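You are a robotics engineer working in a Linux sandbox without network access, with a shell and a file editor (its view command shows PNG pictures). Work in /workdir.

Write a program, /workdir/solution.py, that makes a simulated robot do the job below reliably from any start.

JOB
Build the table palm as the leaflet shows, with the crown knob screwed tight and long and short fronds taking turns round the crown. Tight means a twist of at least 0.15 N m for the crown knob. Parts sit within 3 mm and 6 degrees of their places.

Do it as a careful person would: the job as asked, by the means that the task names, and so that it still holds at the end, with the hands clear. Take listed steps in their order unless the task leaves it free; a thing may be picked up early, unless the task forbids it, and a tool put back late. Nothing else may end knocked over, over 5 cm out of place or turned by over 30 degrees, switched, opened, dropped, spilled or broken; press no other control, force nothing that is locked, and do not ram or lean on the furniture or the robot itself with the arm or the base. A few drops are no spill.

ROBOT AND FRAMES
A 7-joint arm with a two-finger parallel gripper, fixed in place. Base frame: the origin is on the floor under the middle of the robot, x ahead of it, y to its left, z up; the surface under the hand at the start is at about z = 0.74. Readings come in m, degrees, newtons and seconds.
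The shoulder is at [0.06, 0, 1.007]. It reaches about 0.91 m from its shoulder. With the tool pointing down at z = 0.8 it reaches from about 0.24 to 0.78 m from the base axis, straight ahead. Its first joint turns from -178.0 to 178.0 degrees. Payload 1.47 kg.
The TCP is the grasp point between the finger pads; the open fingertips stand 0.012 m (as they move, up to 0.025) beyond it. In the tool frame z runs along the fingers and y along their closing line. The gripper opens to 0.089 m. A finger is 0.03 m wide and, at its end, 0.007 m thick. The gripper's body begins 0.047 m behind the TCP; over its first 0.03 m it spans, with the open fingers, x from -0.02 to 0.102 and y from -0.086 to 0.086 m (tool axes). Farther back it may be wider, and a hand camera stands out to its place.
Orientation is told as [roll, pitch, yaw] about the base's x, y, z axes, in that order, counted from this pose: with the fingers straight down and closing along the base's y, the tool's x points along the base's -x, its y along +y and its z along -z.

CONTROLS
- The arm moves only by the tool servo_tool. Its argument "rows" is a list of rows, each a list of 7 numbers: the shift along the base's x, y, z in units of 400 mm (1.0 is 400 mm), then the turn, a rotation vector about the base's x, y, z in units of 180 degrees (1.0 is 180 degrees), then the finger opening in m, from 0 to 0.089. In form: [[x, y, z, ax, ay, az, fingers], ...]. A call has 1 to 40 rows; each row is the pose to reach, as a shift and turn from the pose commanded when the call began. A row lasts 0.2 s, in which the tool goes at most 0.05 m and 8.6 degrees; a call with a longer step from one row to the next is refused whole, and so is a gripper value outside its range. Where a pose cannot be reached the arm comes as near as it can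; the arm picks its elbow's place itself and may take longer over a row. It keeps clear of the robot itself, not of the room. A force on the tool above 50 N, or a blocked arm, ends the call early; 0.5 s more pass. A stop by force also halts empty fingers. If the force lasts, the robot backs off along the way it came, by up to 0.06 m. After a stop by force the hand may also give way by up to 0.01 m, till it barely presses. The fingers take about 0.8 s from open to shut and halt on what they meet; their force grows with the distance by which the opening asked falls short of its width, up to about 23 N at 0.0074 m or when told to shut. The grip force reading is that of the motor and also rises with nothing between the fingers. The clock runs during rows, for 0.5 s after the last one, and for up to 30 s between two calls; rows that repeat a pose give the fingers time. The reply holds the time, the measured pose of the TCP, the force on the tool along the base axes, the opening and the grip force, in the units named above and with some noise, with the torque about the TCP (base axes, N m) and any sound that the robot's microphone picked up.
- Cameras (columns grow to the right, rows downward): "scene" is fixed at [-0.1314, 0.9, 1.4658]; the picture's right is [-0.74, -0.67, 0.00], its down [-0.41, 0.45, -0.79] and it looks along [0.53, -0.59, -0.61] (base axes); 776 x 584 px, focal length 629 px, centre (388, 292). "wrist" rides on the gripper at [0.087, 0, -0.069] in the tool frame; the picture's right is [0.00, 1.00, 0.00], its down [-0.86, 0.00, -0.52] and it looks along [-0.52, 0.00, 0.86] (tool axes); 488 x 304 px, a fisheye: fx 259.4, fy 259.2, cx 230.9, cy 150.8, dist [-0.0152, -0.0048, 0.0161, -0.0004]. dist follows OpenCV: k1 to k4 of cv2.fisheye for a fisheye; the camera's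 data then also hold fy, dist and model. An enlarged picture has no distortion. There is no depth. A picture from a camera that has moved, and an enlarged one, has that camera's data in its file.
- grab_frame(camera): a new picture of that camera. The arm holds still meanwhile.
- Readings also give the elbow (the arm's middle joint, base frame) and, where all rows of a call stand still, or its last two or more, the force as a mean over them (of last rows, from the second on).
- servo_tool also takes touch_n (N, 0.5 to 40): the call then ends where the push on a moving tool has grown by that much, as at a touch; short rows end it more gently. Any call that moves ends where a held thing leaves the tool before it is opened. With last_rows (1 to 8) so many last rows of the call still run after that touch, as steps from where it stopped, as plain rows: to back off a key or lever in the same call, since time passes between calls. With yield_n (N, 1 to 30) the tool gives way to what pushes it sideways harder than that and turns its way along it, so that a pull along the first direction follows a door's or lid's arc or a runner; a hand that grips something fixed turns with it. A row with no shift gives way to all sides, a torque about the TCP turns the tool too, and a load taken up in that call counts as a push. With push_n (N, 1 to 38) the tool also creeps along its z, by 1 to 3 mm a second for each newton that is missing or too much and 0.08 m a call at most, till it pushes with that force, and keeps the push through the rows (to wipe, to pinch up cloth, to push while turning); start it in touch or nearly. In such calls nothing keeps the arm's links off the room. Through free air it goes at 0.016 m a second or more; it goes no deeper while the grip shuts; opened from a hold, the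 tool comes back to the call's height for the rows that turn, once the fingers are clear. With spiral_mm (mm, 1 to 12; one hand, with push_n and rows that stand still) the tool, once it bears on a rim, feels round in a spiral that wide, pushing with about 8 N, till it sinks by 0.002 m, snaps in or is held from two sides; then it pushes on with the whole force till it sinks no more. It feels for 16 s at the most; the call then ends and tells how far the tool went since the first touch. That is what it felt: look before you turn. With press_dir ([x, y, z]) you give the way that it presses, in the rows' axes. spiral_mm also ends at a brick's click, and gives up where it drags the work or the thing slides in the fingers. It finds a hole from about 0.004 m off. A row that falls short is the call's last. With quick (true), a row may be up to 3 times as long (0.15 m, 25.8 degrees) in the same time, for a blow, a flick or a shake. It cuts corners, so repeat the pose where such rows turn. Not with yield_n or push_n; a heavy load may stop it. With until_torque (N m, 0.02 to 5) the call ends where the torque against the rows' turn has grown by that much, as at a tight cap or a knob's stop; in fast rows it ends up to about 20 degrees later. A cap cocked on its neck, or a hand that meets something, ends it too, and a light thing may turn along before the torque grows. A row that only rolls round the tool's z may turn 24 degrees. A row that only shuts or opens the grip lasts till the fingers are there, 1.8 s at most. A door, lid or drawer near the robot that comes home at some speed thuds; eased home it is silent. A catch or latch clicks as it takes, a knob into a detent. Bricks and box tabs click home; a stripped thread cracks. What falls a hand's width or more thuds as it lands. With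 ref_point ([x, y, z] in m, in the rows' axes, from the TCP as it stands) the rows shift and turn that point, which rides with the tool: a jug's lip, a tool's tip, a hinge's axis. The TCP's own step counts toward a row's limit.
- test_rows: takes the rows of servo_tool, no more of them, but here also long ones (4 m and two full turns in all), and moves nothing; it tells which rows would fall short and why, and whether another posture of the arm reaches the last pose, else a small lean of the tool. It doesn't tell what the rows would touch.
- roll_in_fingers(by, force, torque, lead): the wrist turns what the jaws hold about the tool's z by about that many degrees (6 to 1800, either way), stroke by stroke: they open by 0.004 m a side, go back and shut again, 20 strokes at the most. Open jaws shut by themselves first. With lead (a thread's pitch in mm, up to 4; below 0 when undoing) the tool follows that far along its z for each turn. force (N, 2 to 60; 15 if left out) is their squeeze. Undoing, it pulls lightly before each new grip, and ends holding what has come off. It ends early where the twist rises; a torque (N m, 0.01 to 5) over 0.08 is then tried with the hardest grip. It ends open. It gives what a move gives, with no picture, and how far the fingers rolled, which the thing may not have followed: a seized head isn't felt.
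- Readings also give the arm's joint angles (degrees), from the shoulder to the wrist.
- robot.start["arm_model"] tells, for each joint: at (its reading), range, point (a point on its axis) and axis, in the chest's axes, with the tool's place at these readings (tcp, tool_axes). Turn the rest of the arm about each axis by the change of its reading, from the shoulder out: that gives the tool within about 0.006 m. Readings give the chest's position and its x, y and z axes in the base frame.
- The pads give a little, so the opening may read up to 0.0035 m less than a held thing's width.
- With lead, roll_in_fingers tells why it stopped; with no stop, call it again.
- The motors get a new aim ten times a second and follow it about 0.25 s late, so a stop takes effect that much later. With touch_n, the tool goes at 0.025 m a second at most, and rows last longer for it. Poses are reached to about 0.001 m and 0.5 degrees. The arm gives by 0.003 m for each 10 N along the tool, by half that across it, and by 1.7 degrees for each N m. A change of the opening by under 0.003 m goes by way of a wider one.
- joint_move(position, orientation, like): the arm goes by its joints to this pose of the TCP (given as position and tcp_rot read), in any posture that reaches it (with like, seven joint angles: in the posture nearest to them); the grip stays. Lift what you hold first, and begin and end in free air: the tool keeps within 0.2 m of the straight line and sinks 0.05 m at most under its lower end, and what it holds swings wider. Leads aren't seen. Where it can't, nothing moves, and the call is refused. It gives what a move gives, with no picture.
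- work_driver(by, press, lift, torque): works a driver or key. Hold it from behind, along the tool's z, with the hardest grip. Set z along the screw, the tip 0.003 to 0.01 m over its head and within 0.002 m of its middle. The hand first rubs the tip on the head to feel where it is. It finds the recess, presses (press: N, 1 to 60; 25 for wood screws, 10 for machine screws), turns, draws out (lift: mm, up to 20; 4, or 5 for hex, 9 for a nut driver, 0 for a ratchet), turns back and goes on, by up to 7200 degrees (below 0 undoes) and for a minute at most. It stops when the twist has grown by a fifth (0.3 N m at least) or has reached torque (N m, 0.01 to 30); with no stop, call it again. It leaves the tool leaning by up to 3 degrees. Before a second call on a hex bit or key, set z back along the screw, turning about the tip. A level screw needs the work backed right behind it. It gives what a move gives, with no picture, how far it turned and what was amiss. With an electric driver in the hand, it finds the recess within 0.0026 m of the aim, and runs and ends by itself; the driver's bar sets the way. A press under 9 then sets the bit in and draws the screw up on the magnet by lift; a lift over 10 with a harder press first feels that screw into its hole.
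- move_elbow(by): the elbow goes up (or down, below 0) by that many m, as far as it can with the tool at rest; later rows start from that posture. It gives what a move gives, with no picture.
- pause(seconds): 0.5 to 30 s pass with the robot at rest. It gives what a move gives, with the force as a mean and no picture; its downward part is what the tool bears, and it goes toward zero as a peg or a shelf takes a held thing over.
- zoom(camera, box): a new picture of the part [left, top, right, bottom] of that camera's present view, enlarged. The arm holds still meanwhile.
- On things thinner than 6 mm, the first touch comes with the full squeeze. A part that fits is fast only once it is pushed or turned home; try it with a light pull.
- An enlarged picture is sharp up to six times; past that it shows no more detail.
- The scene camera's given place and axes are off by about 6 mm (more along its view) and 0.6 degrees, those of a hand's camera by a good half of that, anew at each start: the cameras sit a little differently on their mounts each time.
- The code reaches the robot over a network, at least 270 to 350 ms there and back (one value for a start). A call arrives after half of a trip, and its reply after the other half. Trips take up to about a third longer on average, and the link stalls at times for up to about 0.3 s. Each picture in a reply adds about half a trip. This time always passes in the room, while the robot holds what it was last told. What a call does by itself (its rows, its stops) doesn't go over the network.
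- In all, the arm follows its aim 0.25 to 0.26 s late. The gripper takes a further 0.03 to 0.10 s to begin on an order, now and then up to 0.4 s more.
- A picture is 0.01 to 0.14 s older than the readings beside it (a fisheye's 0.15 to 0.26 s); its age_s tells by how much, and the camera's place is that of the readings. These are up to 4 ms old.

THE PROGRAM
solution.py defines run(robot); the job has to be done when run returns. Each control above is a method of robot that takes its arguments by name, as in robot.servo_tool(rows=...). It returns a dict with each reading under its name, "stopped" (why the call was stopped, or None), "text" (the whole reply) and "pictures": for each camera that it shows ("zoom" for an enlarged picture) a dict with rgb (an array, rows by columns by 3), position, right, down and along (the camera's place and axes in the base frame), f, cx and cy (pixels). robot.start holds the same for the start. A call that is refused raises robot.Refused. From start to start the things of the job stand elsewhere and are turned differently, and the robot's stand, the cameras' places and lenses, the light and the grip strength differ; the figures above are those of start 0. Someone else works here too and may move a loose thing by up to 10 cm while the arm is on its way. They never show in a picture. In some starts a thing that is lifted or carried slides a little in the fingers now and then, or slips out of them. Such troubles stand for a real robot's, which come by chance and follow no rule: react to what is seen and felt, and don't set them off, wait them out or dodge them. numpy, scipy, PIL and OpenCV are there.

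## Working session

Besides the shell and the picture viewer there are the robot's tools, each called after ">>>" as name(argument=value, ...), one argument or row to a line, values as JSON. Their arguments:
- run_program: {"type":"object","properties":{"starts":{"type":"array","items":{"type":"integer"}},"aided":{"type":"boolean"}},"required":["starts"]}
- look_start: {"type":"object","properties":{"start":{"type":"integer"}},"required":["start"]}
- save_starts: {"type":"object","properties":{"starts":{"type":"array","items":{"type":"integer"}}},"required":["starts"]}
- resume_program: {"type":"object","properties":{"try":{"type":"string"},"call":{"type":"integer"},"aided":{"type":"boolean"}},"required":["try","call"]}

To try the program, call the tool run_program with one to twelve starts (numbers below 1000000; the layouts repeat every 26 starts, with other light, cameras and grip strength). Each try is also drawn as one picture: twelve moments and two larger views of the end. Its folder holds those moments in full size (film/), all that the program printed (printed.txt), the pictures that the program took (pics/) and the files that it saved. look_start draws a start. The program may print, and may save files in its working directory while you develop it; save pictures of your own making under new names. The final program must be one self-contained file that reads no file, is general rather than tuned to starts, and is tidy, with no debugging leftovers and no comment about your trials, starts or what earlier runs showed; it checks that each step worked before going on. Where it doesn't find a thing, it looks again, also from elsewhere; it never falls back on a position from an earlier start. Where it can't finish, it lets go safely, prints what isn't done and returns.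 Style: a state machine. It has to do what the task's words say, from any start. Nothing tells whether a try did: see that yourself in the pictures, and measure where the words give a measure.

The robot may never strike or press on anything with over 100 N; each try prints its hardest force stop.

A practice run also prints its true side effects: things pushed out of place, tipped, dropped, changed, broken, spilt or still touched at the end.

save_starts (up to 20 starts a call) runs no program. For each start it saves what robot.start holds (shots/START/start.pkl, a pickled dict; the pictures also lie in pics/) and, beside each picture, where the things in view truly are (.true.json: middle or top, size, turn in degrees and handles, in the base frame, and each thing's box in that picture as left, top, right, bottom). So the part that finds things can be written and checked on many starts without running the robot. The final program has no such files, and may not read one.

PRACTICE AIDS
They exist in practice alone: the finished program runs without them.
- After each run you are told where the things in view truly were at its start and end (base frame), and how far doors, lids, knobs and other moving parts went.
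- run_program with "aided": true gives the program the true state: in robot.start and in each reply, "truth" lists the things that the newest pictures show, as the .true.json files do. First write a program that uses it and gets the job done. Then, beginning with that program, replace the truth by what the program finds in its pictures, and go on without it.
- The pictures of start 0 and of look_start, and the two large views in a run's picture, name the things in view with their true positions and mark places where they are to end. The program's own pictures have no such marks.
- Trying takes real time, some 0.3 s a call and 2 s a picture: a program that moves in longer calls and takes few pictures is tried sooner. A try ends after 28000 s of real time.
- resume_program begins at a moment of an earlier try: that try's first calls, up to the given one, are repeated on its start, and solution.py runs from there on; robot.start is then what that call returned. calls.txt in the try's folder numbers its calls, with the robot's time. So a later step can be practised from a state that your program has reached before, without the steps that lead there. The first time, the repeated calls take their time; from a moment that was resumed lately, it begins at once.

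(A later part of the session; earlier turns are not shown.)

```bash
cd /workdir && cat src/g_plan.py
```

```text
# ---------------------------------------------------------------- choosing how to hold a part and where to put it

RELEASE = 0.008


class Hold:
    """A way to hold a part: the tool's pose in the part's frame, and the part's width between the fingers."""

    def __init__(self, rotation, contact, aside, depth, width, cost, about=0):
        """The contact lies aside of the pads' middle line and by depth within the fingertips.

        A round part is held alike from all sides: about tells from which, and its goals are meant for the plain hold.
        """
        self.plain = pose(rotation, contact + rotation @ [-aside, 0, depth - finger_tip(width)])
        self.grasp = pose(spin(about * Z)) @ self.plain
        self.pivot, self.width, self.cost = contact, width, cost

    def as_held(self, in_hand):
        """This hold with the part as it really sits in the hand."""
        hold = copy.copy(self)
        hold.grasp, hold.plain = inverse(in_hand), self.plain @ inverse(in_hand @ self.grasp)
        return hold


def leaning(tilt):
    """The tool leaning from straight down, with the camera on its upper side for a tilt above 0."""
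    return frame(heading(0, tilt - 90), heading(0, tilt))


@functools.lru_cache(None)
def upright_holds(kind):
    """Across a round part that stands on the table, from above or leaning."""
    holds = []
    for azimuth, tilt in itertools.product(range(0, 360, 15), (0, 10, 20, 30, 40, -10, -20)):
        aside = -np.clip(0.0004 * tilt, -0.008, 0.008)
        _, cosine, sine = heading(90, abs(tilt))
        depth = (kind.grip_height - kind.tip_height - (0.015 - abs(aside)) * sine) / cosine
        holds.append(Hold(leaning(tilt), kind.grip_height * Z, aside, depth, kind.width, abs(tilt) / 8, azimuth))
    return holds


@functools.lru_cache(None)
def turning_holds(kind):
    """Across a round part from any direction, so that the wrist can tip it; or on its two faces, to get it out of a corner."""
    contacts = [(kind.grip_height, kind.width, 0)] + [(0.014, 0.034, 3)] * (kind is SECTION)
    holds = [(leaning(tilt), height * Z, aside, depth, width, cost + 300 * (0.014 - depth + abs(aside)))
             for (height, width, cost), tilt, aside, depth in itertools.product(
                 contacts, range(-180, 180, 10), (-0.009, 0, 0.009), (0.005, 0.014))]
    holds += [(frame(side * X, camera * Y), kind.middle, 0, depth, kind.height, 8 - 300 * depth)
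              for side, camera, depth in itertools.product((1, -1), (1, -1), (-0.004, 0.002, 0.008))]
    return [Hold(*hold, azimuth) for hold in holds for azimuth in range(0, 360, 15)]


def sparing(kind, holds):
    """The holds in which the fingers keep off the blade, dearer the closer they come to it."""
    for hold in holds:
        room = min(kind.blade.hand(hold.grasp, hold.width + spare, Planner.APPROACH) for spare in (0, 0.016))
        hold.cost += 6 * max(1 - room / 0.004, 0) ** 2 if room > 0 else np.inf
    return [hold for hold in holds if hold.cost < np.inf]


@functools.lru_cache(None)
def flank_holds(kind):
    """On the two flanks of a frond's stalk, from any side, and best with the camera on the side of the blade."""
    holds, stalk = [], np.linspace(kind.heel, kind.neck, 40)
    places = np.arange(-0.005, 0.027, 0.0035)
    for lean, camera, tips in itertools.product(range(-180, 180, 10), (1, -1), grid(places, [0], places)):
        hold = Hold(frame(heading(0, lean - 90), camera * heading(0, lean)), tips, 0, 0, Frond.THICKNESS, 0.0)
        x, _, z = apply(inverse(hold.grasp), stalk).T
        depth = finger_tip(hold.width) - z
        covered = (np.abs(x) < 0.013) & (depth > 0.001)
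        length = covered.mean() * np.linalg.norm(kind.neck - kind.heel)
        if length > 0.012 and 0.004 < depth[covered].mean() < 0.018 and abs(x[covered].mean()) < 0.008:
            hold.pivot = stalk[covered].mean(0)
            hold.cost = 600 * max(0.022 - length, 0) + 80 * np.linalg.norm(hold.pivot) + 1.5 * (camera < 0)
            holds.append(hold)
    return sparing(kind, holds)


@functools.lru_cache(None)
def edge_holds(kind):
    """On the back and the belly of a frond's stalk, for a frond that lies on its side."""
    holds, along = [], unit(kind.neck - kind.heel)
    for side, camera, lean, share, aside, depth in itertools.product(
            (1, -1), (1, -1), range(0, 61, 10), (0.35, 0.5, 0.65), (-0.008, -0.004, 0, 0.004, 0.008), (0.002, 0.005, 0.008)):
        _, cosine, sine = heading(90, lean)
        rotation = frame(-cosine * side * Y - sine * along, camera * (cosine * along - sine * side * Y))
        holds.append(Hold(rotation, kind.heel + share * (kind.neck - kind.heel), aside, depth, Frond.BREADTH,
                          8 + 500 * (0.008 - depth) + 200 * abs(aside)))
    return sparing(kind, holds)


def levelling(frond):
    """The least roll of a frond about its stalk after which fingers that shut level meet two sides of the stalk squarely."""
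    kind = frond.kind
    along = unit(kind.neck - kind.heel)
    roll = np.degrees(np.arctan2(frond.pose[2, 1], frond.pose[2, :3] @ np.cross(along, Y)))
    return nudged(np.eye(4), np.r_[0, 0, 0, (90 * round(roll / 90) - roll) * along], kind.heel)


def parked(holder, yaw):
    """A frond as it stands in this holder."""
    return holder @ pose(spin(yaw * Z), (Frond.TAB - HOLDER_HEIGHT) * Z)


def on_tip(kind, place, yaw, pitch):
    """A frond with the tip of its blade on this place."""
    turn = spin(yaw * Z) @ spin(pitch * Y)
    return pose(turn, place - (turn @ kind.tip) * [1, 1, 0] - (kind.blade_cloud @ turn[2]).min() * Z)


def laying_down(kind, hold, goal, shares, press=0.0):
    """Tool poses that swing a frond from the tip of its blade down onto its belly, while it turns between the pads."""
    start, on_pads = goal @ hold.grasp, apply(inverse(hold.grasp), hold.pivot)
    yaw, pitch = azimuth_of(goal[:3, 1]) - 90, np.degrees(np.arctan2(-goal[2, 0], goal[2, 2]))
    tip = apply(goal, kind.tip) * [1, 1, 0] + apply(goal, kind.blade_cloud)[:, 2].min() * Z
    rising = unit(np.cross(start[:3, 2], -Z)) * max(angle_between(start[:3, 2], -Z) - 25, 0)
    path = []
    for share in shares:
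        pivot = apply(on_tip(kind, tip, yaw, pitch + share * (kind.belly_pitch + 5 - pitch)), hold.pivot)
        turn = spin(share ** 1.5 * rising) @ start[:3, :3]
        path.append(pose(turn, pivot + press * unit(tip - pivot) - turn @ on_pads))
    return path


def backed(tool, distance):
    return shifted(tool, -distance * tool[:3, 2])


def tightness(room):
    """The cost of having only so much room."""
    return np.inf if room < 0 else 12 * max(1 - room / 0.008, 0) ** 2 + 2 * max(1 - room / 0.025, 0)


class Plan:
    """How to pick a part up, how it turns as the fingers shut, and the pose to bring it to."""

    def __init__(self, hold, opening, twist, goal, cost):
        self.hold, self.opening, self.twist, self.goal, self.cost = hold, opening, twist, goal, cost


class Planner:
    """Finds the holds that leave the hand most room, both where a part lies and where it is to go."""
    APPROACH, DROP = 0.055, 0.007

    def __init__(self, arm, site, part, failed=(), twist=np.eye(4), holds=None):
        self.arm, self.site, self.part, self.holds = arm, site, part, holds
        self.twist, self.lying = twist, part.pose @ twist
        self.failed = [tool for tool in failed if gap(tool, part.pose)[0] < 0.1]
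        self.obstacles = site.obstacles(without=part)

    def effort(self, *tools):
        """The cost of the arm's postures for these tool poses."""
        model, cost = self.arm.joints_model, 0.0
        for tool in tools:
            joints = model.posture(tool)
            room = -1 if joints is None else self.obstacles.cloud(model.links(joints), Obstacles.LINK_RADIUS)
            if room < 0.005:
                return np.inf
            cost = max(cost, 12 * model.strain(joints) ** 2 + abs(joints[6]) / 120 + abs(joints[2]) / 15 + tightness(room / 4))
        return cost

    def picks(self):
        """The holds that the hand has room for where the part lies, with cost and opening, the cheapest first."""
        around, picks = self.obstacles.within(self.part.middle, 0.3), []
        for hold in self.holds or self.usual_holds():
            tool = self.lying @ hold.grasp
            if tool[2, 2] > -0.3 or (self.holds and abs(tool[2, 1]) > 0.55):
                continue
            cost = hold.cost + 20 * abs(tool[2, 1]) * bool(self.holds) + 10 * sum(gap(tool, other)[0] < 0.015 and gap(tool, other)[1] < 25 for other in self.failed)
            wide = tightness(around.hand(tool, hold.width + 0.016, self.APPROACH))
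            narrow = np.inf if wide < 3 else 3 + tightness(around.hand(tool, hold.width + 0.009, self.APPROACH))
            if min(wide, narrow) < np.inf:
                picks.append((cost + min(wide, narrow), hold.width + (0.016 if wide <= narrow else 0.009), hold))
        return sorted(picks, key=lambda pick: pick[0])

    def usual_holds(self):
        kind = self.part.kind
        if isinstance(kind, Frond):
            return flank_holds(kind) if abs(self.lying[2, 1]) < 0.7 else edge_holds(kind)
        return upright_holds(kind)

    def best(self, goals, picks=None, limit=np.inf, steepest=72, onward=lambda hold, goal: []):
        """The cheapest plan that brings the part to one of the goals, or None. onward gives the tool's poses from there on."""
        def crowding(around, tools):
            cost = 0.0
            for tool, spare in itertools.product(tools, (RELEASE, 0)):
                if cost < np.inf:
                    cost = max(cost, tightness(around.hand(tool, hold.width + spare, self.APPROACH)))
            return cost

        surroundings = [self.obstacles.within(goal[:3, 3], 0.28) for goal in goals]
        best, tried, downs = None, 0, np.reshape([-goal[2, :3] for goal in goals], (-1, 3))
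        for cost, opening, hold in self.picks if picks is None else picks:
            if cost >= limit or tried > 400:
                break
            ends = [(crowding(surroundings[k], [goals[k] @ hold.plain]), goals[k], surroundings[k])
                    for k in np.flatnonzero(downs @ hold.plain[:3, 2] > np.cos(np.radians(steepest)))]
            ends = sorted((end for end in ends if cost + end[0] < limit), key=lambda end: end[0])
            if not ends:
                continue
            tool = self.lying @ hold.grasp
            cost += self.effort(tool, backed(tool, self.APPROACH))
            tried += 1
            for extra, goal, around in ends:
                if cost + extra < limit - 1:
                    end, later = goal @ hold.plain, onward(hold, goal)
                    total = cost + max(extra, crowding(around, later)) + self.effort(end, shifted(end, 0.06 * Z), *later)
                    tried += 1
                    if total < limit:
                        best, limit = Plan(hold, opening, self.twist, end @ inverse(hold.grasp), total), total
        return best

    def on_rod(self, height):
        return [pose(spin(yaw * Z), [*self.site.pot[:2, 3], height]) for yaw in range(0, 360, 30)]

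    def to_thread(self):
        return self.best(self.on_rod(self.site.pot[2, 3] + Site.ROD_LENGTH))

    def to_screw(self):
        straight = [pick for pick in self.picks if pick[2].grasp[2, 2] < -0.999]
        return self.best(self.on_rod(self.site.pot[2, 3] + Site.ROD_LENGTH), straight)

    def to_plant(self):
        return self.best(self.site.free_slots(self.part.kind), limit=55,
                         onward=lambda hold, goal: [shifted(goal @ hold.grasp, 0.03 * Z)])

    def to_park(self):
        """Into an empty holder, from where the frond can be taken in another hold."""
        taken = [self.site.holder_of(part) for part in self.site.loose]
        goals = [parked(holder, yaw) for holder in self.site.holders() for yaw in (0, 180)
                 if not any(other is not None and gap(other, holder)[0] < 0.01 for other in taken)]
        blade = self.part.kind.blade_cloud
        return self.best([goal for goal in goals if self.obstacles.cloud(apply(goal, blade)) > 0.006])

    def free_places(self, radius, count):
        """The places on the table, in easy reach, that have most room round them."""
        shoulder = self.site.shoulder * [1, 1, 0]
        places = np.array([shoulder + r * heading(azimuth) for r in np.arange(0.3, 0.65, 0.02) for azimuth in range(-60, 71, 2)])
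        places[:, 2] = self.site.floor(places)
        level = np.array([np.ptp(self.site.floor(place + circle(radius, count=16))) == 0 for place in places])
        standing = self.obstacles.points[self.obstacles.points[:, 2] > self.site.table + BOARD_HEIGHT + 0.002]
        room = np.minimum(cKDTree(standing[:, :2]).query(places[:, :2])[0], 1.5 * self.site.inside(places))
        score = np.minimum(room, radius + 0.07) - 0.04 * ~level - 0.03 * np.linalg.norm(places - self.part.middle, axis=1)
        chosen = []
        for place in places[np.argsort(-score)]:
            if len(chosen) < count and all(np.linalg.norm(place - other) > 0.06 for other in chosen):
                chosen.append(place)
        return chosen

    def may_lie(self, T):
        """Whether the part would lie there on one level, well on the table and clear of all else."""
        points = apply(T, self.part.kind.cloud)
        return (np.ptp(self.site.floor(points)) == 0 and self.site.inside(points).min() > 0.01
                and self.obstacles.cloud(points + 0.025 * Z) > 0.015)

    def to_turn_over(self):
        """Onto the tip of its blade at a free place, best leaning a little to the side of its belly."""
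        kind = self.part.kind
        tips = [(place + 0.06 * heading(yaw), yaw) for place in self.free_places(0.07, 4) for yaw in range(0, 360, 30)]
        tips = [tip for tip in tips if self.may_lie(on_tip(kind, *tip, kind.belly_pitch))][:24]
        x, _, z = kind.tip - (kind.heel + kind.neck) / 2
        for lean, limit in ((-14, 18), (-4, 24), (6, 35), (16, np.inf)):
            goals = [on_tip(kind, *tip, 90 + np.degrees(np.arctan2(z, x)) + lean) for tip in tips]
            plan = self.best(goals, self.picks[:150], limit, 88, lambda hold, goal: laying_down(kind, hold, goal, (0.5, 1)))
            if plan is not None:
                return plan
        return None

    def to_stand(self, picks=None):
        """A round part to a free place, so nearly upright that it settles so; else onto its side, as a first step."""
        kind, places = self.part.kind, self.free_places(0.04, 3)
        most = 15 if kind.width < 1.5 * kind.height else 30
        steps = [((0,), 18, 62), ((15, -15), 22, 62), ((0, most, -most), np.inf, 72)]
        if self.part.tilt > 150 or not self.part.moved:
            steps += [((kind.tilts[1], -kind.tilts[1]), limit, steepest) for limit, steepest in ((22, 62), (np.inf, 72))]
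        for tilts, limit, steepest in steps:
            goals = [kind.resting(tilt, azimuth_of(place - self.site.shoulder) + turn, place + self.DROP * Z)
                     for place, tilt, turn in itertools.product(places, tilts, range(0, 360, 45))]
            plan = self.best(goals, picks, limit, steepest)
            if plan is not None:
                return plan
        return None

    def to_move(self, picks=None):
        """To a free place. A frond lies as it does, or on its belly if it stood, with its tab towards the robot."""
        kind, lying, goals = self.part.kind, self.lying[:3, :3], []
        if isinstance(kind, Round):
            return self.to_stand(picks)
        if lying[2, 2] > 0.9:
            lying = spin(kind.belly_pitch * Y)
        for place, turn in itertools.product(self.free_places(kind.reach, 4), range(-60, 61, 30)):
            goal = pose(spin((azimuth_of(place - self.site.shoulder) + turn - azimuth_of(lying[:, 0])) * Z) @ lying)
            goals.append(shifted(goal, place - apply(goal, kind.middle) * [1, 1, 0] - apply(goal, kind.points)[:, 2].min() * Z))
        return self.best([goal for goal in goals if self.may_lie(goal)], picks)

    def way_up(self, tool, width):
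        """The level shift after which the part is lifted without catching under anything."""
        def cost(aside):
            path = np.vstack([np.linspace(0, aside, 8), aside + np.linspace(0, 0.06 * Z, 15)]) + 0.004 * Z
            near = self.obstacles.tree.query(np.vstack([cloud + shift for shift in path]), distance_upper_bound=0.004)[0]
            return np.isfinite(near).sum() + 200 * np.linalg.norm(aside)

        cloud = self.part.cloud
        asides = [distance * heading(azimuth) for distance in (0.015, 0.03, 0.05) for azimuth in range(0, 360, 30)]
        return min([np.zeros(3)] + [aside for aside in asides if all(
            self.obstacles.hand(shifted(tool, share * aside + 0.004 * Z), width, self.APPROACH) > 0.002 for share in (0.5, 1))], key=cost)
```

```bash
cd /workdir && cat src/e_parts.py
```

```text
# ---------------------------------------------------------------- the parts

def filled(pieces, step):
    """Points all through convex pieces, about a step apart."""
    spans = [np.linspace(piece[a], piece[b], int(2 * np.ptp(piece, axis=0).max() / step) + 2).reshape(-1, 3)
             for piece in pieces for a, b in [np.triu_indices(len(piece), 1)]]
    points = np.vstack(list(pieces) + spans)
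    return points[np.unique(np.floor(points / step), axis=0, return_index=True)[1]]


def lathed(*profile):
    """A convex body of revolution, from pairs of radius and height in mm."""
    return np.vstack([circle(radius / 1000, z / 1000, 20) for radius, z in profile])


def box(length, width, low, high):
    return grid((-length / 2, length / 2), (-width / 2, width / 2), (low, high))


class Round(Shape):
    """A part of the trunk, or the knob. Its frame is in the middle of its underside, z up."""
    SPACING = 0.002

    def __init__(self, name, profile, smooth, width, grip, tilts, tints):
        """The profile runs from the underside to the top; its smooth corners show only in the outline."""
        super().__init__([lathed(*profile)])
        self.name, self.width, self.tilts, self.tints = name, width, tilts, tints
        self.tip_height, self.grip_height = np.array(grip) / 1000
        self.profile = np.array([(0, 0), *profile, (0, profile[-1][1])]) / 1000
        self.normals = unit(np.diff(self.profile, axis=0))[:, ::-1] * [1, -1]
        self.height = self.profile[-1, 1]
        top = self.profile[self.profile[:, 1] == self.height, 0].max()
        self.cloud = np.vstack([filled(self.pieces, 0.006)] + [circle(r, self.height, 40) for r in np.arange(top, 0, -0.004)])
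        self.hole, self.rim = loop(circle(0.0055, self.height, 60)), loop(circle(top, self.height, 60))
        circles = [loop(circle(r, z, int(2 * np.pi * r / self.SPACING))) for r, z in self.profile[1:-1]]
        self.circles = np.vstack(circles)
        self.corner = np.concatenate([np.full(len(points), k) for k, points in enumerate(circles)])
        self.sharp = ~np.isin(self.corner, smooth)

    def edges(self, view, T):
        """The curves that this view shows of the part."""
        eye = apply(inverse(T), view.eye)
        offsets = (self.normals * (self.profile[:-1] - [0, eye[2]])).sum(1)
        outward = unit(self.circles[:, :2]) @ eye[:2]
        below, above = (self.normals[band, 0] * outward > offsets[band] for band in (self.corner, self.corner + 1))
        curves = [self.circles[(below ^ above) | (below & self.sharp)]]
        for a, b, reach, offset in zip(self.profile, self.profile[1:], self.normals[:, 0] * np.hypot(*eye[:2]), offsets):
            for turn in np.degrees(np.arccos(offset / reach)) * np.array([1, -1]) if abs(offset) < reach else ():
                first, last = (r * heading(azimuth_of(eye) + turn) + z * Z for r, z in (a, b))
                line = np.linspace(first, last, int(np.linalg.norm(b - a) / self.SPACING) + 2)[1:]
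                curves.append(np.hstack([line, np.tile(unit(last - first), (len(line), 1))]))
        return np.vstack(curves)

    def colour_share(self, view, points):
        """The share of the points that show the part's colour."""
        return view.sample(coloured(view, self.tints), view.project(points)).mean() / 255

    def leans(self, tilt):
        """Whether it takes a prop to lie at this tilt."""
        return np.abs(np.subtract(self.tilts, tilt)).min() > 8

    def resting(self, tilt, yaw, place):
        """Its pose with its middle over the place and its lowest point on it."""
        turn = spin(yaw * Z) @ spin(tilt * Y)
        return pose(turn, place - (turn @ self.middle) * [1, 1, 0] - (self.points @ turn[2]).min() * Z)


class Frond(Shape):
    """A frond. Its frame is where the tab meets the stalk, the tab pointing down and the blade along x."""
    TAB, THICKNESS, BREADTH = 0.018, 0.008, 0.0125
    SAG = pose(spin(3.3 * Y), [0.001, 0, 0.0015])

    def __init__(self, name, stalk, rib, widths, sweep, droop, margin, rests):
        stalk = np.insert(np.vstack([[(-4, 0), (4, 0)], stalk]), 1, 0, axis=1) / 1000
        u = np.linspace(0, 1, 24)[:, None]
        spine = np.hstack([(1 - u) ** 3, 3 * u * (1 - u) ** 2, 3 * u * u * (1 - u), u ** 3]) @ np.insert(rib, 1, 0, axis=1) / 1000
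        along = unit(np.gradient(spine, axis=0, edge_order=2))
        width = np.polynomial.chebyshev.chebval(2 * u - 1, widths) / 1000
        rise = along * np.polyval(sweep, width) - np.cross(along, Y) * np.polyval(droop, width)
        tips = [spine + rise + side * width * Y for side in (1, -1)]
        leaflets = [np.stack([spine - 0.0035 * along, belly - 0.0018 * along, tip, belly + 0.0018 * along,
                              spine + 0.0035 * along], 1) for tip in tips for belly in [0.2 * spine + 0.8 * tip]]
        joints = np.vstack([stalk[3:5].mean(0), spine[2::3]])
        girth = np.linspace(0.002, 0.0006, len(joints))[:, None, None] * np.array([Y, -Y, Z - X, X - Z])
        ribs = [np.vstack((joints[:, None] + girth)[i:i + 2]) for i in range(len(joints) - 1)]
        tab = np.vstack([box(0.008, 0.005, -0.0155, 0), box(0.0056, 0.0026, -self.TAB, 0)])
        super().__init__([np.vstack([stalk + 0.0035 * Y, stalk - 0.0035 * Y]), tab, *np.vstack(leaflets), *ribs])
        self.name, self.cloud, self.tip = name, filled(self.pieces, 0.004), spine[-1]
        self.heel, self.neck = 0.004 * Z, stalk[2:5].mean(0)
        self.blade_cloud = filled(np.vstack(leaflets), 0.004)
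        self.blade = Obstacles([(filled([side[0] for side in leaflets], 0.002), 0.0025),
                                (filled(np.vstack([side[1:] for side in leaflets]), 0.003), margin)], lambda points: -1.0, None)
        self.stalk_marks = np.linspace(self.heel, self.neck, 8)
        self.blade_marks = np.vstack([(0.3 * spine + 0.7 * tip)[1::3] for tip in tips] + [spine[[0, 8, 16, 23]]])
        self.belly_pitch = dict(rests)[0]
        self.rests = [self.lying(roll, pitch) for roll, pitch in rests]
        self.rests.append(pose(spin(3 * Y), (BOARD_HEIGHT + self.TAB) * Z - self.middle[0] * X))

    def lying(self, roll, pitch):
        turn = spin(pitch * Y) @ spin(roll * X)
        return pose(turn, [*(-turn @ self.middle)[:2], -(self.points @ turn[2]).min()])


BROWN, YELLOW = ((-0.6, 0.2), (-0.16, 0.65)), ((-0.45, 0.45), (-0.02, 1.5))
GREEN, BRASS = ((0.15, 0.2), (0.55, 0.95)), ((-0.55, 0.5), (0.1, 1.8))
FOOT = Round("trunk foot", [(5.5, 0), (7.5, 0), (27, 0), (26.8, 9), (17.3, 26), (5.5, 26)], [3],
             0.053, (2, 5), (0, 120, 180), BROWN)
SECTION = Round("trunk section", [(5.5, 0), (7.5, 0), (14.3, 0), (15.1, 6), (18.7, 25), (14, 27), (5.5, 27)], [3, 5],
                0.036, (9, 24), (0, 82, 180), BROWN)
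COCONUTS = Round("coconut ring", [(5.5, 0), (16, 0), (22, 2), (25.5, 8), (22, 14), (16, 16), (5.5, 16)], [2, 3, 4],
                 0.048, (2, 7), (0, 90), YELLOW)
CROWN = Round("crown", [(5.5, 0), (26, 0), (29, 5), (29, 22), (5.5, 22)], [], 0.058, (5, 14), (0, 90, 180), GREEN)
KNOB = Round("crown knob", [(2.7, 0), (9, 0), (9, 6), (12.8, 7), (12.8, 22), (2, 30)], [2, 3, 4, 5],
             0.0255, (8, 15), (0, 90), BRASS)
LONG = Frond("long frond", [(35.6, 23.1), (34.4, 29.6), (28.2, 30.2), (-3.9, 10.3)],
             [(36.8, 29.1), (65.5, 54.0), (111.9, 36.8), (123.5, 13.4)], (18.4, -3.4, -7.3), (0.395, -0.001), (0.29, -0.0027),
             0.0055, [(0, 13), (180, -18), (72, 0), (-72, 0)])
SHORT = Frond("short frond", [(26.1, 31.4), (26.0, 39.2), (18.8, 40.6), (-3.9, 10.9)],
              [(23.8, 40.6), (35.6, 73.5), (75.4, 88.3), (96.9, 73.1)], (16.4, -3.0, -6.6), (0.265, 0.0006), (0.18, 0.0002),
              0.003, [(68, 11), (-68, 11), (0, 42), (180, -48)])
TRUNK = [FOOT] + [SECTION] * 4 + [COCONUTS, CROWN]
ROUNDS = [FOOT, SECTION, COCONUTS, CROWN, KNOB]
SLOTS = [pose(spin(45 * k * Z), 0.02035 * heading(45 * k) + CROWN.height * Z) for k in range(8)]
SLOT_EDGES = rectangle(0.0086, 0.0056, count=6)
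HOLDER_EDGES = np.vstack([rectangle(*HOLDER_SIZE, count=8), SLOT_EDGES])
CROWN_EDGES = np.vstack([CROWN.rim] + [np.hstack([apply(slot, SLOT_EDGES[:, :3]), SLOT_EDGES[:, 3:] @ slot[:3, :3].T])
                                        for slot in SLOTS])


class Part:
    """One of the things to build with, where it was last seen."""

    def __init__(self, kind, T, quality=1.0):
        self.kind, self.pose, self.quality = kind, T, quality
        self.moved = self.inspected = False

    @property
    def middle(self):
        return apply(self.pose, self.kind.middle)

    @property
    def is_sure(self):
        return self.quality > (0.8 if self.kind is KNOB else 0.88 if isinstance(self.kind, Frond) else 0.92)

    @property
    def tilt(self):
        return angle_between(self.pose[:3, 2], Z)

    @property
    def bodies(self):
        return self.kind.bodies(self.pose)

    @property
    def cloud(self):
        return apply(self.pose, self.kind.cloud)


def soft(excess, width):
    return np.clip(0.5 + excess / width, 0, 1)


def greenness(view):
    def make():
        a, b = view.tint
        leafy = 0.7 * (a + b - 0.42 - 12 / (view.rgb[..., 1] + 6))
        return soft(np.minimum(np.minimum(leafy, a + 0.2 * b - 0.1), b + 0.05), 0.2)
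    return view.cached("greenness", make)


def brassiness(view):
    def make():
        a, b = view.tint
        return cv2.morphologyEx(soft(np.minimum(b + 0.3 * a - 0.5, 0.2 - a), 0.2), cv2.MORPH_CLOSE, np.ones((5, 5)))
    return view.cached("brassiness", make)


def coloured(view, tints):
    """255 where the tint lies between these two."""
    return view.cached(tints, lambda: cv2.inRange(cv2.merge(view.tint), *tints))


def showing(views, point):
    return [view for view in views if view.sample(view.free, view.project(point[None]))[0] > 0.99]


def ridges(view):
    """How clear an edge there is, from 0 to 255, at every pixel and across each of eight directions."""
    def make():
        width = max(0.0006 * view.focal / (view.eye[2] - TABLE_HEIGHT), 1.0)
        image = cv2.GaussianBlur(contrast(view), (0, 0), 0.6 * width)
        gx, gy = (cv2.Sobel(image, cv2.CV_32F, *order, scale=width / 4) for order in ((1, 0), (0, 1)))
        xx, xy, yy = (cv2.transform(product, np.ones((1, 3))) for product in (gx * gx, gx * gy, gy * gy))
        slopes = [np.sqrt(np.abs(c * c * xx + 2 * c * s * xy + s * s * yy)) for c, s, _ in np.float32(circle(1, count=16)[:8])]
        return np.dstack([np.uint8(255 * np.clip((slopes[k] - 0.5 * slopes[k - 4]) / 0.08, 0, 1)) for k in range(8)])
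    return view.cached("ridges", make)


def edge_evidence(view, curves, T, shifts, mask):
    """For each shift of the curves, the sum of the edges along them, and the number of their points in sight."""
    pixels, normals = across(view, curves, T)
    seen = view.sample(mask, pixels) > 0.99
    spots = pixels[seen] + (view.project(T[:3, 3] + shifts) - view.project(T[:3, 3]))[:, None]
    columns, rows = (spots + 0.5).clip(0, np.array(view.size) - 1).astype(int).transpose(2, 0, 1)
    directions = np.round(np.arctan2(normals[seen, 1], normals[seen, 0]) * 8 / np.pi).astype(int) % 8
    return ridges(view)[rows, columns, directions].sum(1) / 255, seen.sum()


def roundness(view):
    """How fully edges enclose each pixel, at the same distance on opposite sides."""
    def make():
        cell = 0.002 * view.focal / 0.52
        size = tuple(int(side / cell) for side in view.size)
        total = np.zeros(size[::-1], np.float32)
        for k, direction in enumerate(circle(1, count=16)[:8, :2]):
            edges = cv2.dilate(cv2.resize(ridges(view)[..., k] * view.free, size, interpolation=cv2.INTER_AREA), None)
            sides = [[cv2.warpAffine(edges, np.column_stack([np.eye(2), np.round(side * r * direction)]), size)
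                      for r in range(4, 18)] for side in (1, -1)]
            total += np.minimum(*sides).max(0) / 8 / 255
        return cv2.resize(cv2.GaussianBlur(total, (0, 0), 1), view.size)
    return view.cached("roundness", make)


def slots_up(views, T):
    """The crown's pose, turned over if the face that is best in sight shows slots where it should not, or none where it should."""
    view = max(views, key=lambda view: abs(unit(view.eye - T[:3, 3]) @ T[:3, 2]))
    facing = unit(view.eye - T[:3, 3]) @ T[:3, 2]
    ring = apply(T, circle(SLOTS[0][0, 3], CROWN.height * (facing > 0), 64))
    slotted = abs(np.fft.rfft(view.sample(contrast(view), view.project(ring))[:, 1])[8]) > 2.0
    return T if abs(facing) < 0.4 or slotted == (facing > 0) else T @ pose(spin(180 * X), CROWN.height * Z)


def judge_round(views, kind, T, covers):
    """The round part at this pose with its quality, and how much of the pictures it explains."""
    near, core = grid(*[(-0.0005, 0, 0.0005)] * 2, [0]), apply(T, 0.8 * kind.cloud[::5] + 0.2 * kind.middle)
    total = count = 0.0
    for view in views:
        mask = open_to(view, covers)
        sums, seen = edge_evidence(view, kind.edges(view, T), T, near, mask)
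        total += sums.max() * min(kind.colour_share(view, core) / max(0.6 * view.sample(mask, view.project(core)).mean(), 0.01), 1)
        count += seen
    quality = total / max(count, 0.4 * len(kind.edges(views[0], T)) * len(views))
    return Part(kind, T, quality), (total - 0.45 * count) / len(views)


def fit_round(views, kind, T, covers):
    """Refines the pose of a round part, and judges it."""
    if kind is KNOB:
        T, overlap, sights = fit_outline(views, kind, T, ANYHOW, (0.003, 0.0015, 0.0007), brassiness, covers, 0.1)
        return Part(kind, T, overlap * min(sights / 0.4, 1)), 150 * (overlap - 0.6)
    T = fit_edges(views, kind.edges, T, ANYHOW, (0.003, 0.002, 0.001), stiffness=0.1, covers=covers)[0]
    if kind is CROWN:
        T = fit_edges(views, kind.edges, slots_up(views, T), ANYHOW, (0.002, 0.001), stiffness=0.1, covers=covers)[0]
    return judge_round(views, kind, T, covers)


def guess_rests(views, kind, places, tilts, reach, covers):
    """The likeliest poses of a round part within reach of the places, from the edges alone."""
    if kind is KNOB:
        return [kind.resting(tilt, yaw, places[0]) for tilt, yaw in [(0, 0)] + [(90, yaw) for yaw in range(0, 360, 60)]]
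    steps, masks, guesses = np.linspace(-reach, reach, 15), [open_to(view, covers) for view in views], []
    shifts = grid(steps, steps, [0])
    for tilt, place in itertools.product(tilts, places):
        best, most = None, -np.inf
        for yaw in range(0, 360, 12) if tilt % 180 else (0,):
            T, gain = kind.resting(tilt, yaw, place), 0
            for view, mask in zip(views, masks):
                total, count = edge_evidence(view, kind.edges(view, T)[::2], T, shifts, mask)
                gain = gain + cv2.dilate(np.float32(total - 0.45 * count).reshape(len(steps), -1), np.ones((2, 2)))
            if gain.max() > most:
                best, most = shifted(T, shifts[gain.argmax()]), gain.max()
        guesses.append((most * (1 - 0.1 * kind.leans(tilt)), best))
    return [T for _, T in sorted(guesses, key=lambda guess: -guess[0])[:3]]


def identify(views, site, place, reach, covers, leaning=()):
    """The round part near the place that explains most of the pictures, or None. It may also lean at these tilts."""
    floors = sorted(set(site.floor(place + circle(0.015, count=8))), reverse=True)
    places, fits = [np.r_[place[:2], floor] for floor in floors], []
    for kind in ROUNDS:
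        if np.mean([kind.colour_share(view, place + circle(0.009, count=16)) for view in views]) > 0.4:
            tilts = [*kind.tilts, *filter(kind.leans, leaning)]
            fits += [fit_round(views, kind, T, covers) for T in guess_rests(views, kind, places, tilts, reach, covers)]
    least = max([0.78] + [part.quality - 0.07 for part, _ in fits if not part.kind.leans(part.tilt)])
    return max((fit for fit in fits if fit[0].quality > (0.78 if fit[0].kind is KNOB else least)), default=[None],
               key=lambda fit: fit[1] * (1 - 0.12 * fit[0].kind.leans(fit[0].tilt)))[0]


def find_rounds(views, site, field, ground, covers):
    """The round parts that lie at about the height of the ground, whichever way up."""
    def taken(place, parts):
        return any(np.linalg.norm((part.middle - place)[:2]) < 0.4 * part.kind.width + 0.006 for part in parts)

    level, found, parts = ground + 0.018, [], []
    score = cv2.GaussianBlur(field.lay(views, lambda view: roundness(view) * open_to(view, covers), level), (0, 0), 1.5)
    while score.max() > 0.72 and len(found) < 40:
        cell = cv2.minMaxLoc(score)[3]
        cv2.circle(score, cell, round(0.016 / field.step), 0, -1)
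        place = np.r_[field.low + field.step * np.array(cell), level]
        seeing = sorted(showing(views, place), key=lambda view: np.linalg.norm(view.eye - place))[:3]
        if seeing and not taken(place, [part for part in found if part.quality > 0.93]):
            for part in filter(None, [identify(seeing, site, place, 0.012, covers)]):
                found.append(Part(part.kind, part.pose, part.quality if len(seeing) > 1 else min(part.quality, 0.8)))
    for part in sorted(found, key=lambda part: -part.quality - 0.1 * (part.kind in (FOOT, COCONUTS))):
        if not taken(part.middle, parts):
            parts.append(part)
    return parts


def guess_fronds(views, field, ground, covers):
    """Rough poses of fronds, the likeliest first, from the colours of stalk and blade."""
    masks = {id(view): greenness(view) * ~view.draw(covers, 1) for view in views}
    colours = {"stalk": lambda a, b: a < 0.45,
               LONG: lambda a, b: (b < 0.27 + 0.6 * a) & (a > 0.25),
               SHORT: lambda a, b: (b > 0.27 + 0.6 * a) & (a > 0.3)}
    images = {(name, id(view)): cv2.dilate(masks[id(view)] * (0.3 + 0.7 * np.float32(test(*view.tint))), None)
              for name, test in colours.items() for view in views}
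    layers, guesses = {}, []
    for kind in (LONG, SHORT):
        names = ["stalk"] * 2 * len(kind.stalk_marks) + [kind] * len(kind.blade_marks)
        for rest in kind.rests:
            marks = apply(rest, np.vstack([kind.stalk_marks, kind.stalk_marks, kind.blade_marks]))
            keys = [(name, round(z / 0.008)) for name, z in zip(names, marks[:, 2])]
            for name, level in set(keys) - set(layers):
                layers[name, level] = field.lay(views, lambda view: images[name, id(view)], ground + 0.008 * level)
            score, turned = field.search([layers[key] for key in keys], marks, range(0, 360, 6))
            guesses += [Part(kind, T @ rest, quality) for quality, T in field.peaks(score, turned, ground, 0.015, 0.5)]
    return sorted(guesses, key=lambda guess: -guess.quality)


def fit_frond(views, frond, site, covers, cells, **options):
    """Refines a frond's pose. A tab that stands in a holder is left out of the comparison."""
    if site.holder_of(frond) is not None:
        covers = covers + [apply(frond.pose, box(0.012, 0.01, -Frond.TAB - 0.002, 0))]
    T, overlap, sights = fit_outline(views, frond.kind, frond.pose, ANYHOW, cells, greenness, covers, **options)
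    return Part(frond.kind, T, overlap * min(sights / 0.5, 1))


def find_fronds(views, site, field, ground, covers):
    """The fronds that stand or lie at about the height of the ground."""
    def blade(frond):
        return apply(frond.pose, frond.kind.blade_marks).mean(0)

    def others(frond=None):
        return covers + [body for other in fronds if other is not frond for body in other.bodies]

    guesses, fronds = guess_fronds(views, field, ground, covers), []
    for _ in range(16):
        if not guesses:
            break
        rivals = [guess for guess in guesses if np.linalg.norm(blade(guess) - blade(guesses[0])) < 0.025]
        seeing = sorted(showing(views, blade(rivals[0])), key=lambda view: np.linalg.norm(view.eye - blade(rivals[0])))[:4]
        best = Part(None, None, 0.0)
        for rival in rivals[:8]:
            if best.quality < 0.88:
                best = max(best, fit_frond(seeing, rival, site, others(), (0.005, 0.003)), key=lambda frond: frond.quality)
        guesses = [guess for guess in guesses if guess not in rivals]
        if best.quality > 0.6:
            fronds.append(best)
            tree = cKDTree(best.cloud)
            guesses = [guess for guess in guesses
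                       if np.median(tree.query(apply(guess.pose, guess.kind.blade_marks))[0]) > 0.012]
    fronds = [fit_frond(showing(views, blade(frond)), frond, site, others(frond), (0.002, 0.001)) for frond in fronds]
    return [frond for frond in fronds if frond.quality > 0.65]


def refit(views, part, site):
    """A part's pose from close pictures, with a quality that tells whether it is there at all."""
    kind, covers = part.kind, site.covers(part)
    if isinstance(kind, Frond):
        found = fit_frond(views, part, site, covers, (0.003, 0.0015, 0.0007))
        if site.holder_of(found) is not None:
            roll = np.degrees(np.arcsin(found.pose[2, 1])) * unit(np.cross(found.pose[:3, 1], Z))
            found.pose = nudged(found.pose, np.r_[0, 0, 0, -roll], np.zeros(3))
        return found if found.quality > 0.7 else None
    found = fit_round(views, kind, part.pose, covers)[0]
    if found.tilt < (25 if kind is KNOB else 5):
        T = kind.resting(0, 0, np.r_[found.middle[:2], site.floor(found.middle[None])])
        found.pose = (fit_outline(views, kind, T, SHIFT, (0.001, 0.0005), brassiness, covers, 0.3) if kind is KNOB else
                      fit_edges(views, kind.hole, shifted(T, (found.middle[2] - apply(T, kind.middle)[2]) * Z), SHIFT, (0.0015, 0.001)))[0]
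        found.pose[2, 3] = T[2, 3] if abs(found.pose[2, 3] - T[2, 3]) < 0.003 else found.pose[2, 3]
    return found if found.quality > 0.75 else None


def on_trunk(view, part):
    """Whether the part's top shows its colour, and evenly, on either side of the rod."""
    top = apply(part.pose, part.kind.height * Z)
    arcs = [top + 0.0138 * np.array([heading(azimuth_of(top - view.eye) + side * turn) for turn in range(45, 91, 5)]) for side in (1, -1)]
    return all(part.kind.colour_share(view, arc) > 0.75 and view.sample(contrast(view), view.project(arc))[:, 1].std() < 0.17
               for arc in arcs)


def guess_crown(views, site):
    """The crown's pose to a degree or so, from its rim, its dark slots and the fronds that stand in it."""
    crown = site.crown()
    T = fit_edges(views, CROWN.rim, crown.pose, SLIDE, (0.004, 0.002), covers=site.covers(crown))[0]
    slots = [slot[:3, 3] + 0.002 * k * slot[:3, 0] for slot in SLOTS for k in (-1, 0, 1)]
    blades = [apply(inverse(crown.pose) @ frond.pose, frond.kind.blade_marks) for frond in site.planted()]

    def score(candidate):
        return sum(sum(view.sample(greenness(view), view.project(apply(candidate, marks))).mean() for marks in blades)
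                   - view.sample(contrast(view), view.project(apply(candidate, slots)))[:, 1].mean() for view in views)
    return max((pose(spin((azimuth_of(T[:3, 0]) + turn) * Z), T[:3, 3]) for turn in range(-44, 45)), key=score)


def fit_crown(views, site, covers=()):
    """The pose of the crown on the trunk from its rim and its slots, or None."""
    crown = site.crown()
    above = [body for part in site.loose + site.built if part.middle[2] > crown.middle[2] for body in part.bodies]
    T, support = fit_edges(views, CROWN_EDGES, crown.pose, FLAT, (0.002, 0.0012, 0.001), stiffness=0.05,
                           covers=above + list(covers))
    return T if support > 0.45 else None


def palm_still_there(view, site, covers):
    """Whether the crown, or else the knob or the pot, is seen in its place."""
    T = fit_crown([view], site, covers)
    if T is not None:
        return np.less(gap(T, site.crown().pose), (0.002, 3)).all()
    knob = next(part for part in site.built if part.kind is KNOB)
    fronds = [body for frond in site.planted() for body in frond.bodies] + covers
    T, overlap, _ = fit_outline([view], KNOB, knob.pose, SLIDE, (0.002, 0.001), brassiness, fronds)
    pot = fit_pot([view], site.pot, covers=site.covers()[1:] + covers)
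    return (overlap > 0.55 and gap(T, knob.pose)[0] < 0.003) or (pot is not None and gap(pot, site.pot)[0] < 0.002)


def still_there(view, part, site):
    """False if the picture shows the part's place, and the part is not in it."""
    kind, covers = part.kind, site.covers(part)
    if kind in TRUNK:
        T = fit_edges([view], kind.edges, part.pose, SLIDE, (0.003, 0.0015), covers=covers)[0]
        return gap(T, part.pose)[0] < 0.004 and judge_round([view], kind, T, covers)[0].quality > 0.72
    T, overlap, sights = fit_outline([view], kind, part.pose, SLIDE, (0.002, 0.001), brassiness if kind is KNOB else greenness, covers)
    return (overlap > 0.55 and gap(T, part.pose)[0] < 0.004) or sights < 0.15


def fit_holder(views, holder, site):
    """The pose of an empty holder from close pictures, or None."""
    covers = [body for part in site.loose for body in part.bodies]
    T = fit_edges(views, HOLDER_EDGES, holder, SLIDE, (0.004, 0.003, 0.002), covers=covers)[0]
    T, support = fit_edges(views, SLOT_EDGES, T, SLIDE, (0.0015, 0.001), covers=covers)
    return T if support > 0.6 else None


def fit_in_hand(view, part, site):
    """The pose of a part that may have slid down between the pads and turned about their closing line.

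    One picture hardly tells how far a frond has sunk, so its pose changes only on clear evidence, and its tab never sinks.
    """
    kind, closing, none = part.kind, view.tool[:3, 1], np.zeros(3)
    down = unit(closing * closing[2] - Z)
    freedom = np.array([[*closing, *none], [*np.cross(closing, down), *none], [*down, *none], [*none, *closing]])
    if kind is KNOB:
        return part.pose
    if kind in TRUNK:
        T, support = fit_edges([view], kind.hole, part.pose, freedom, (0.004, 0.003, 0.0015, 0.0006),
                               stiffness=np.array([0.05, 0.5, 0.01, 0.05]))
        return T if support > 0.5 else part.pose
    covers = [body for other in site.loose + site.built if other.kind in (CROWN, LONG, SHORT) for body in other.bodies]
    about, cells = apply(inverse(part.pose) @ view.tool, 0.012 * Z), (0.004, 0.003, 0.0015, 0.001)
    unmoved = fit_outline([view], kind, part.pose, freedom[:1], cells, greenness, covers)[1]
    starts = [part.pose] + [nudged(part.pose, np.r_[sunk * down, turn * closing], about)
                            for sunk, turn in itertools.product((0, 8), (-26, -13, 13, 26)) if unmoved < 0.7]
    T, overlap, _ = max((fit_outline([view], kind, start, freedom, cells, greenness, covers, np.array([0.3, 1, 0.3, 0.1]), about)
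                         for start in starts), key=lambda fit: fit[1] - 0.002 * gap(fit[0], part.pose)[1])
    if overlap < max(unmoved + 0.13, 0.55):
        return part.pose
    return shifted(T, max(apply(part.pose, -Frond.TAB * Z)[2] - apply(T, -Frond.TAB * Z)[2], 0) * Z)
```

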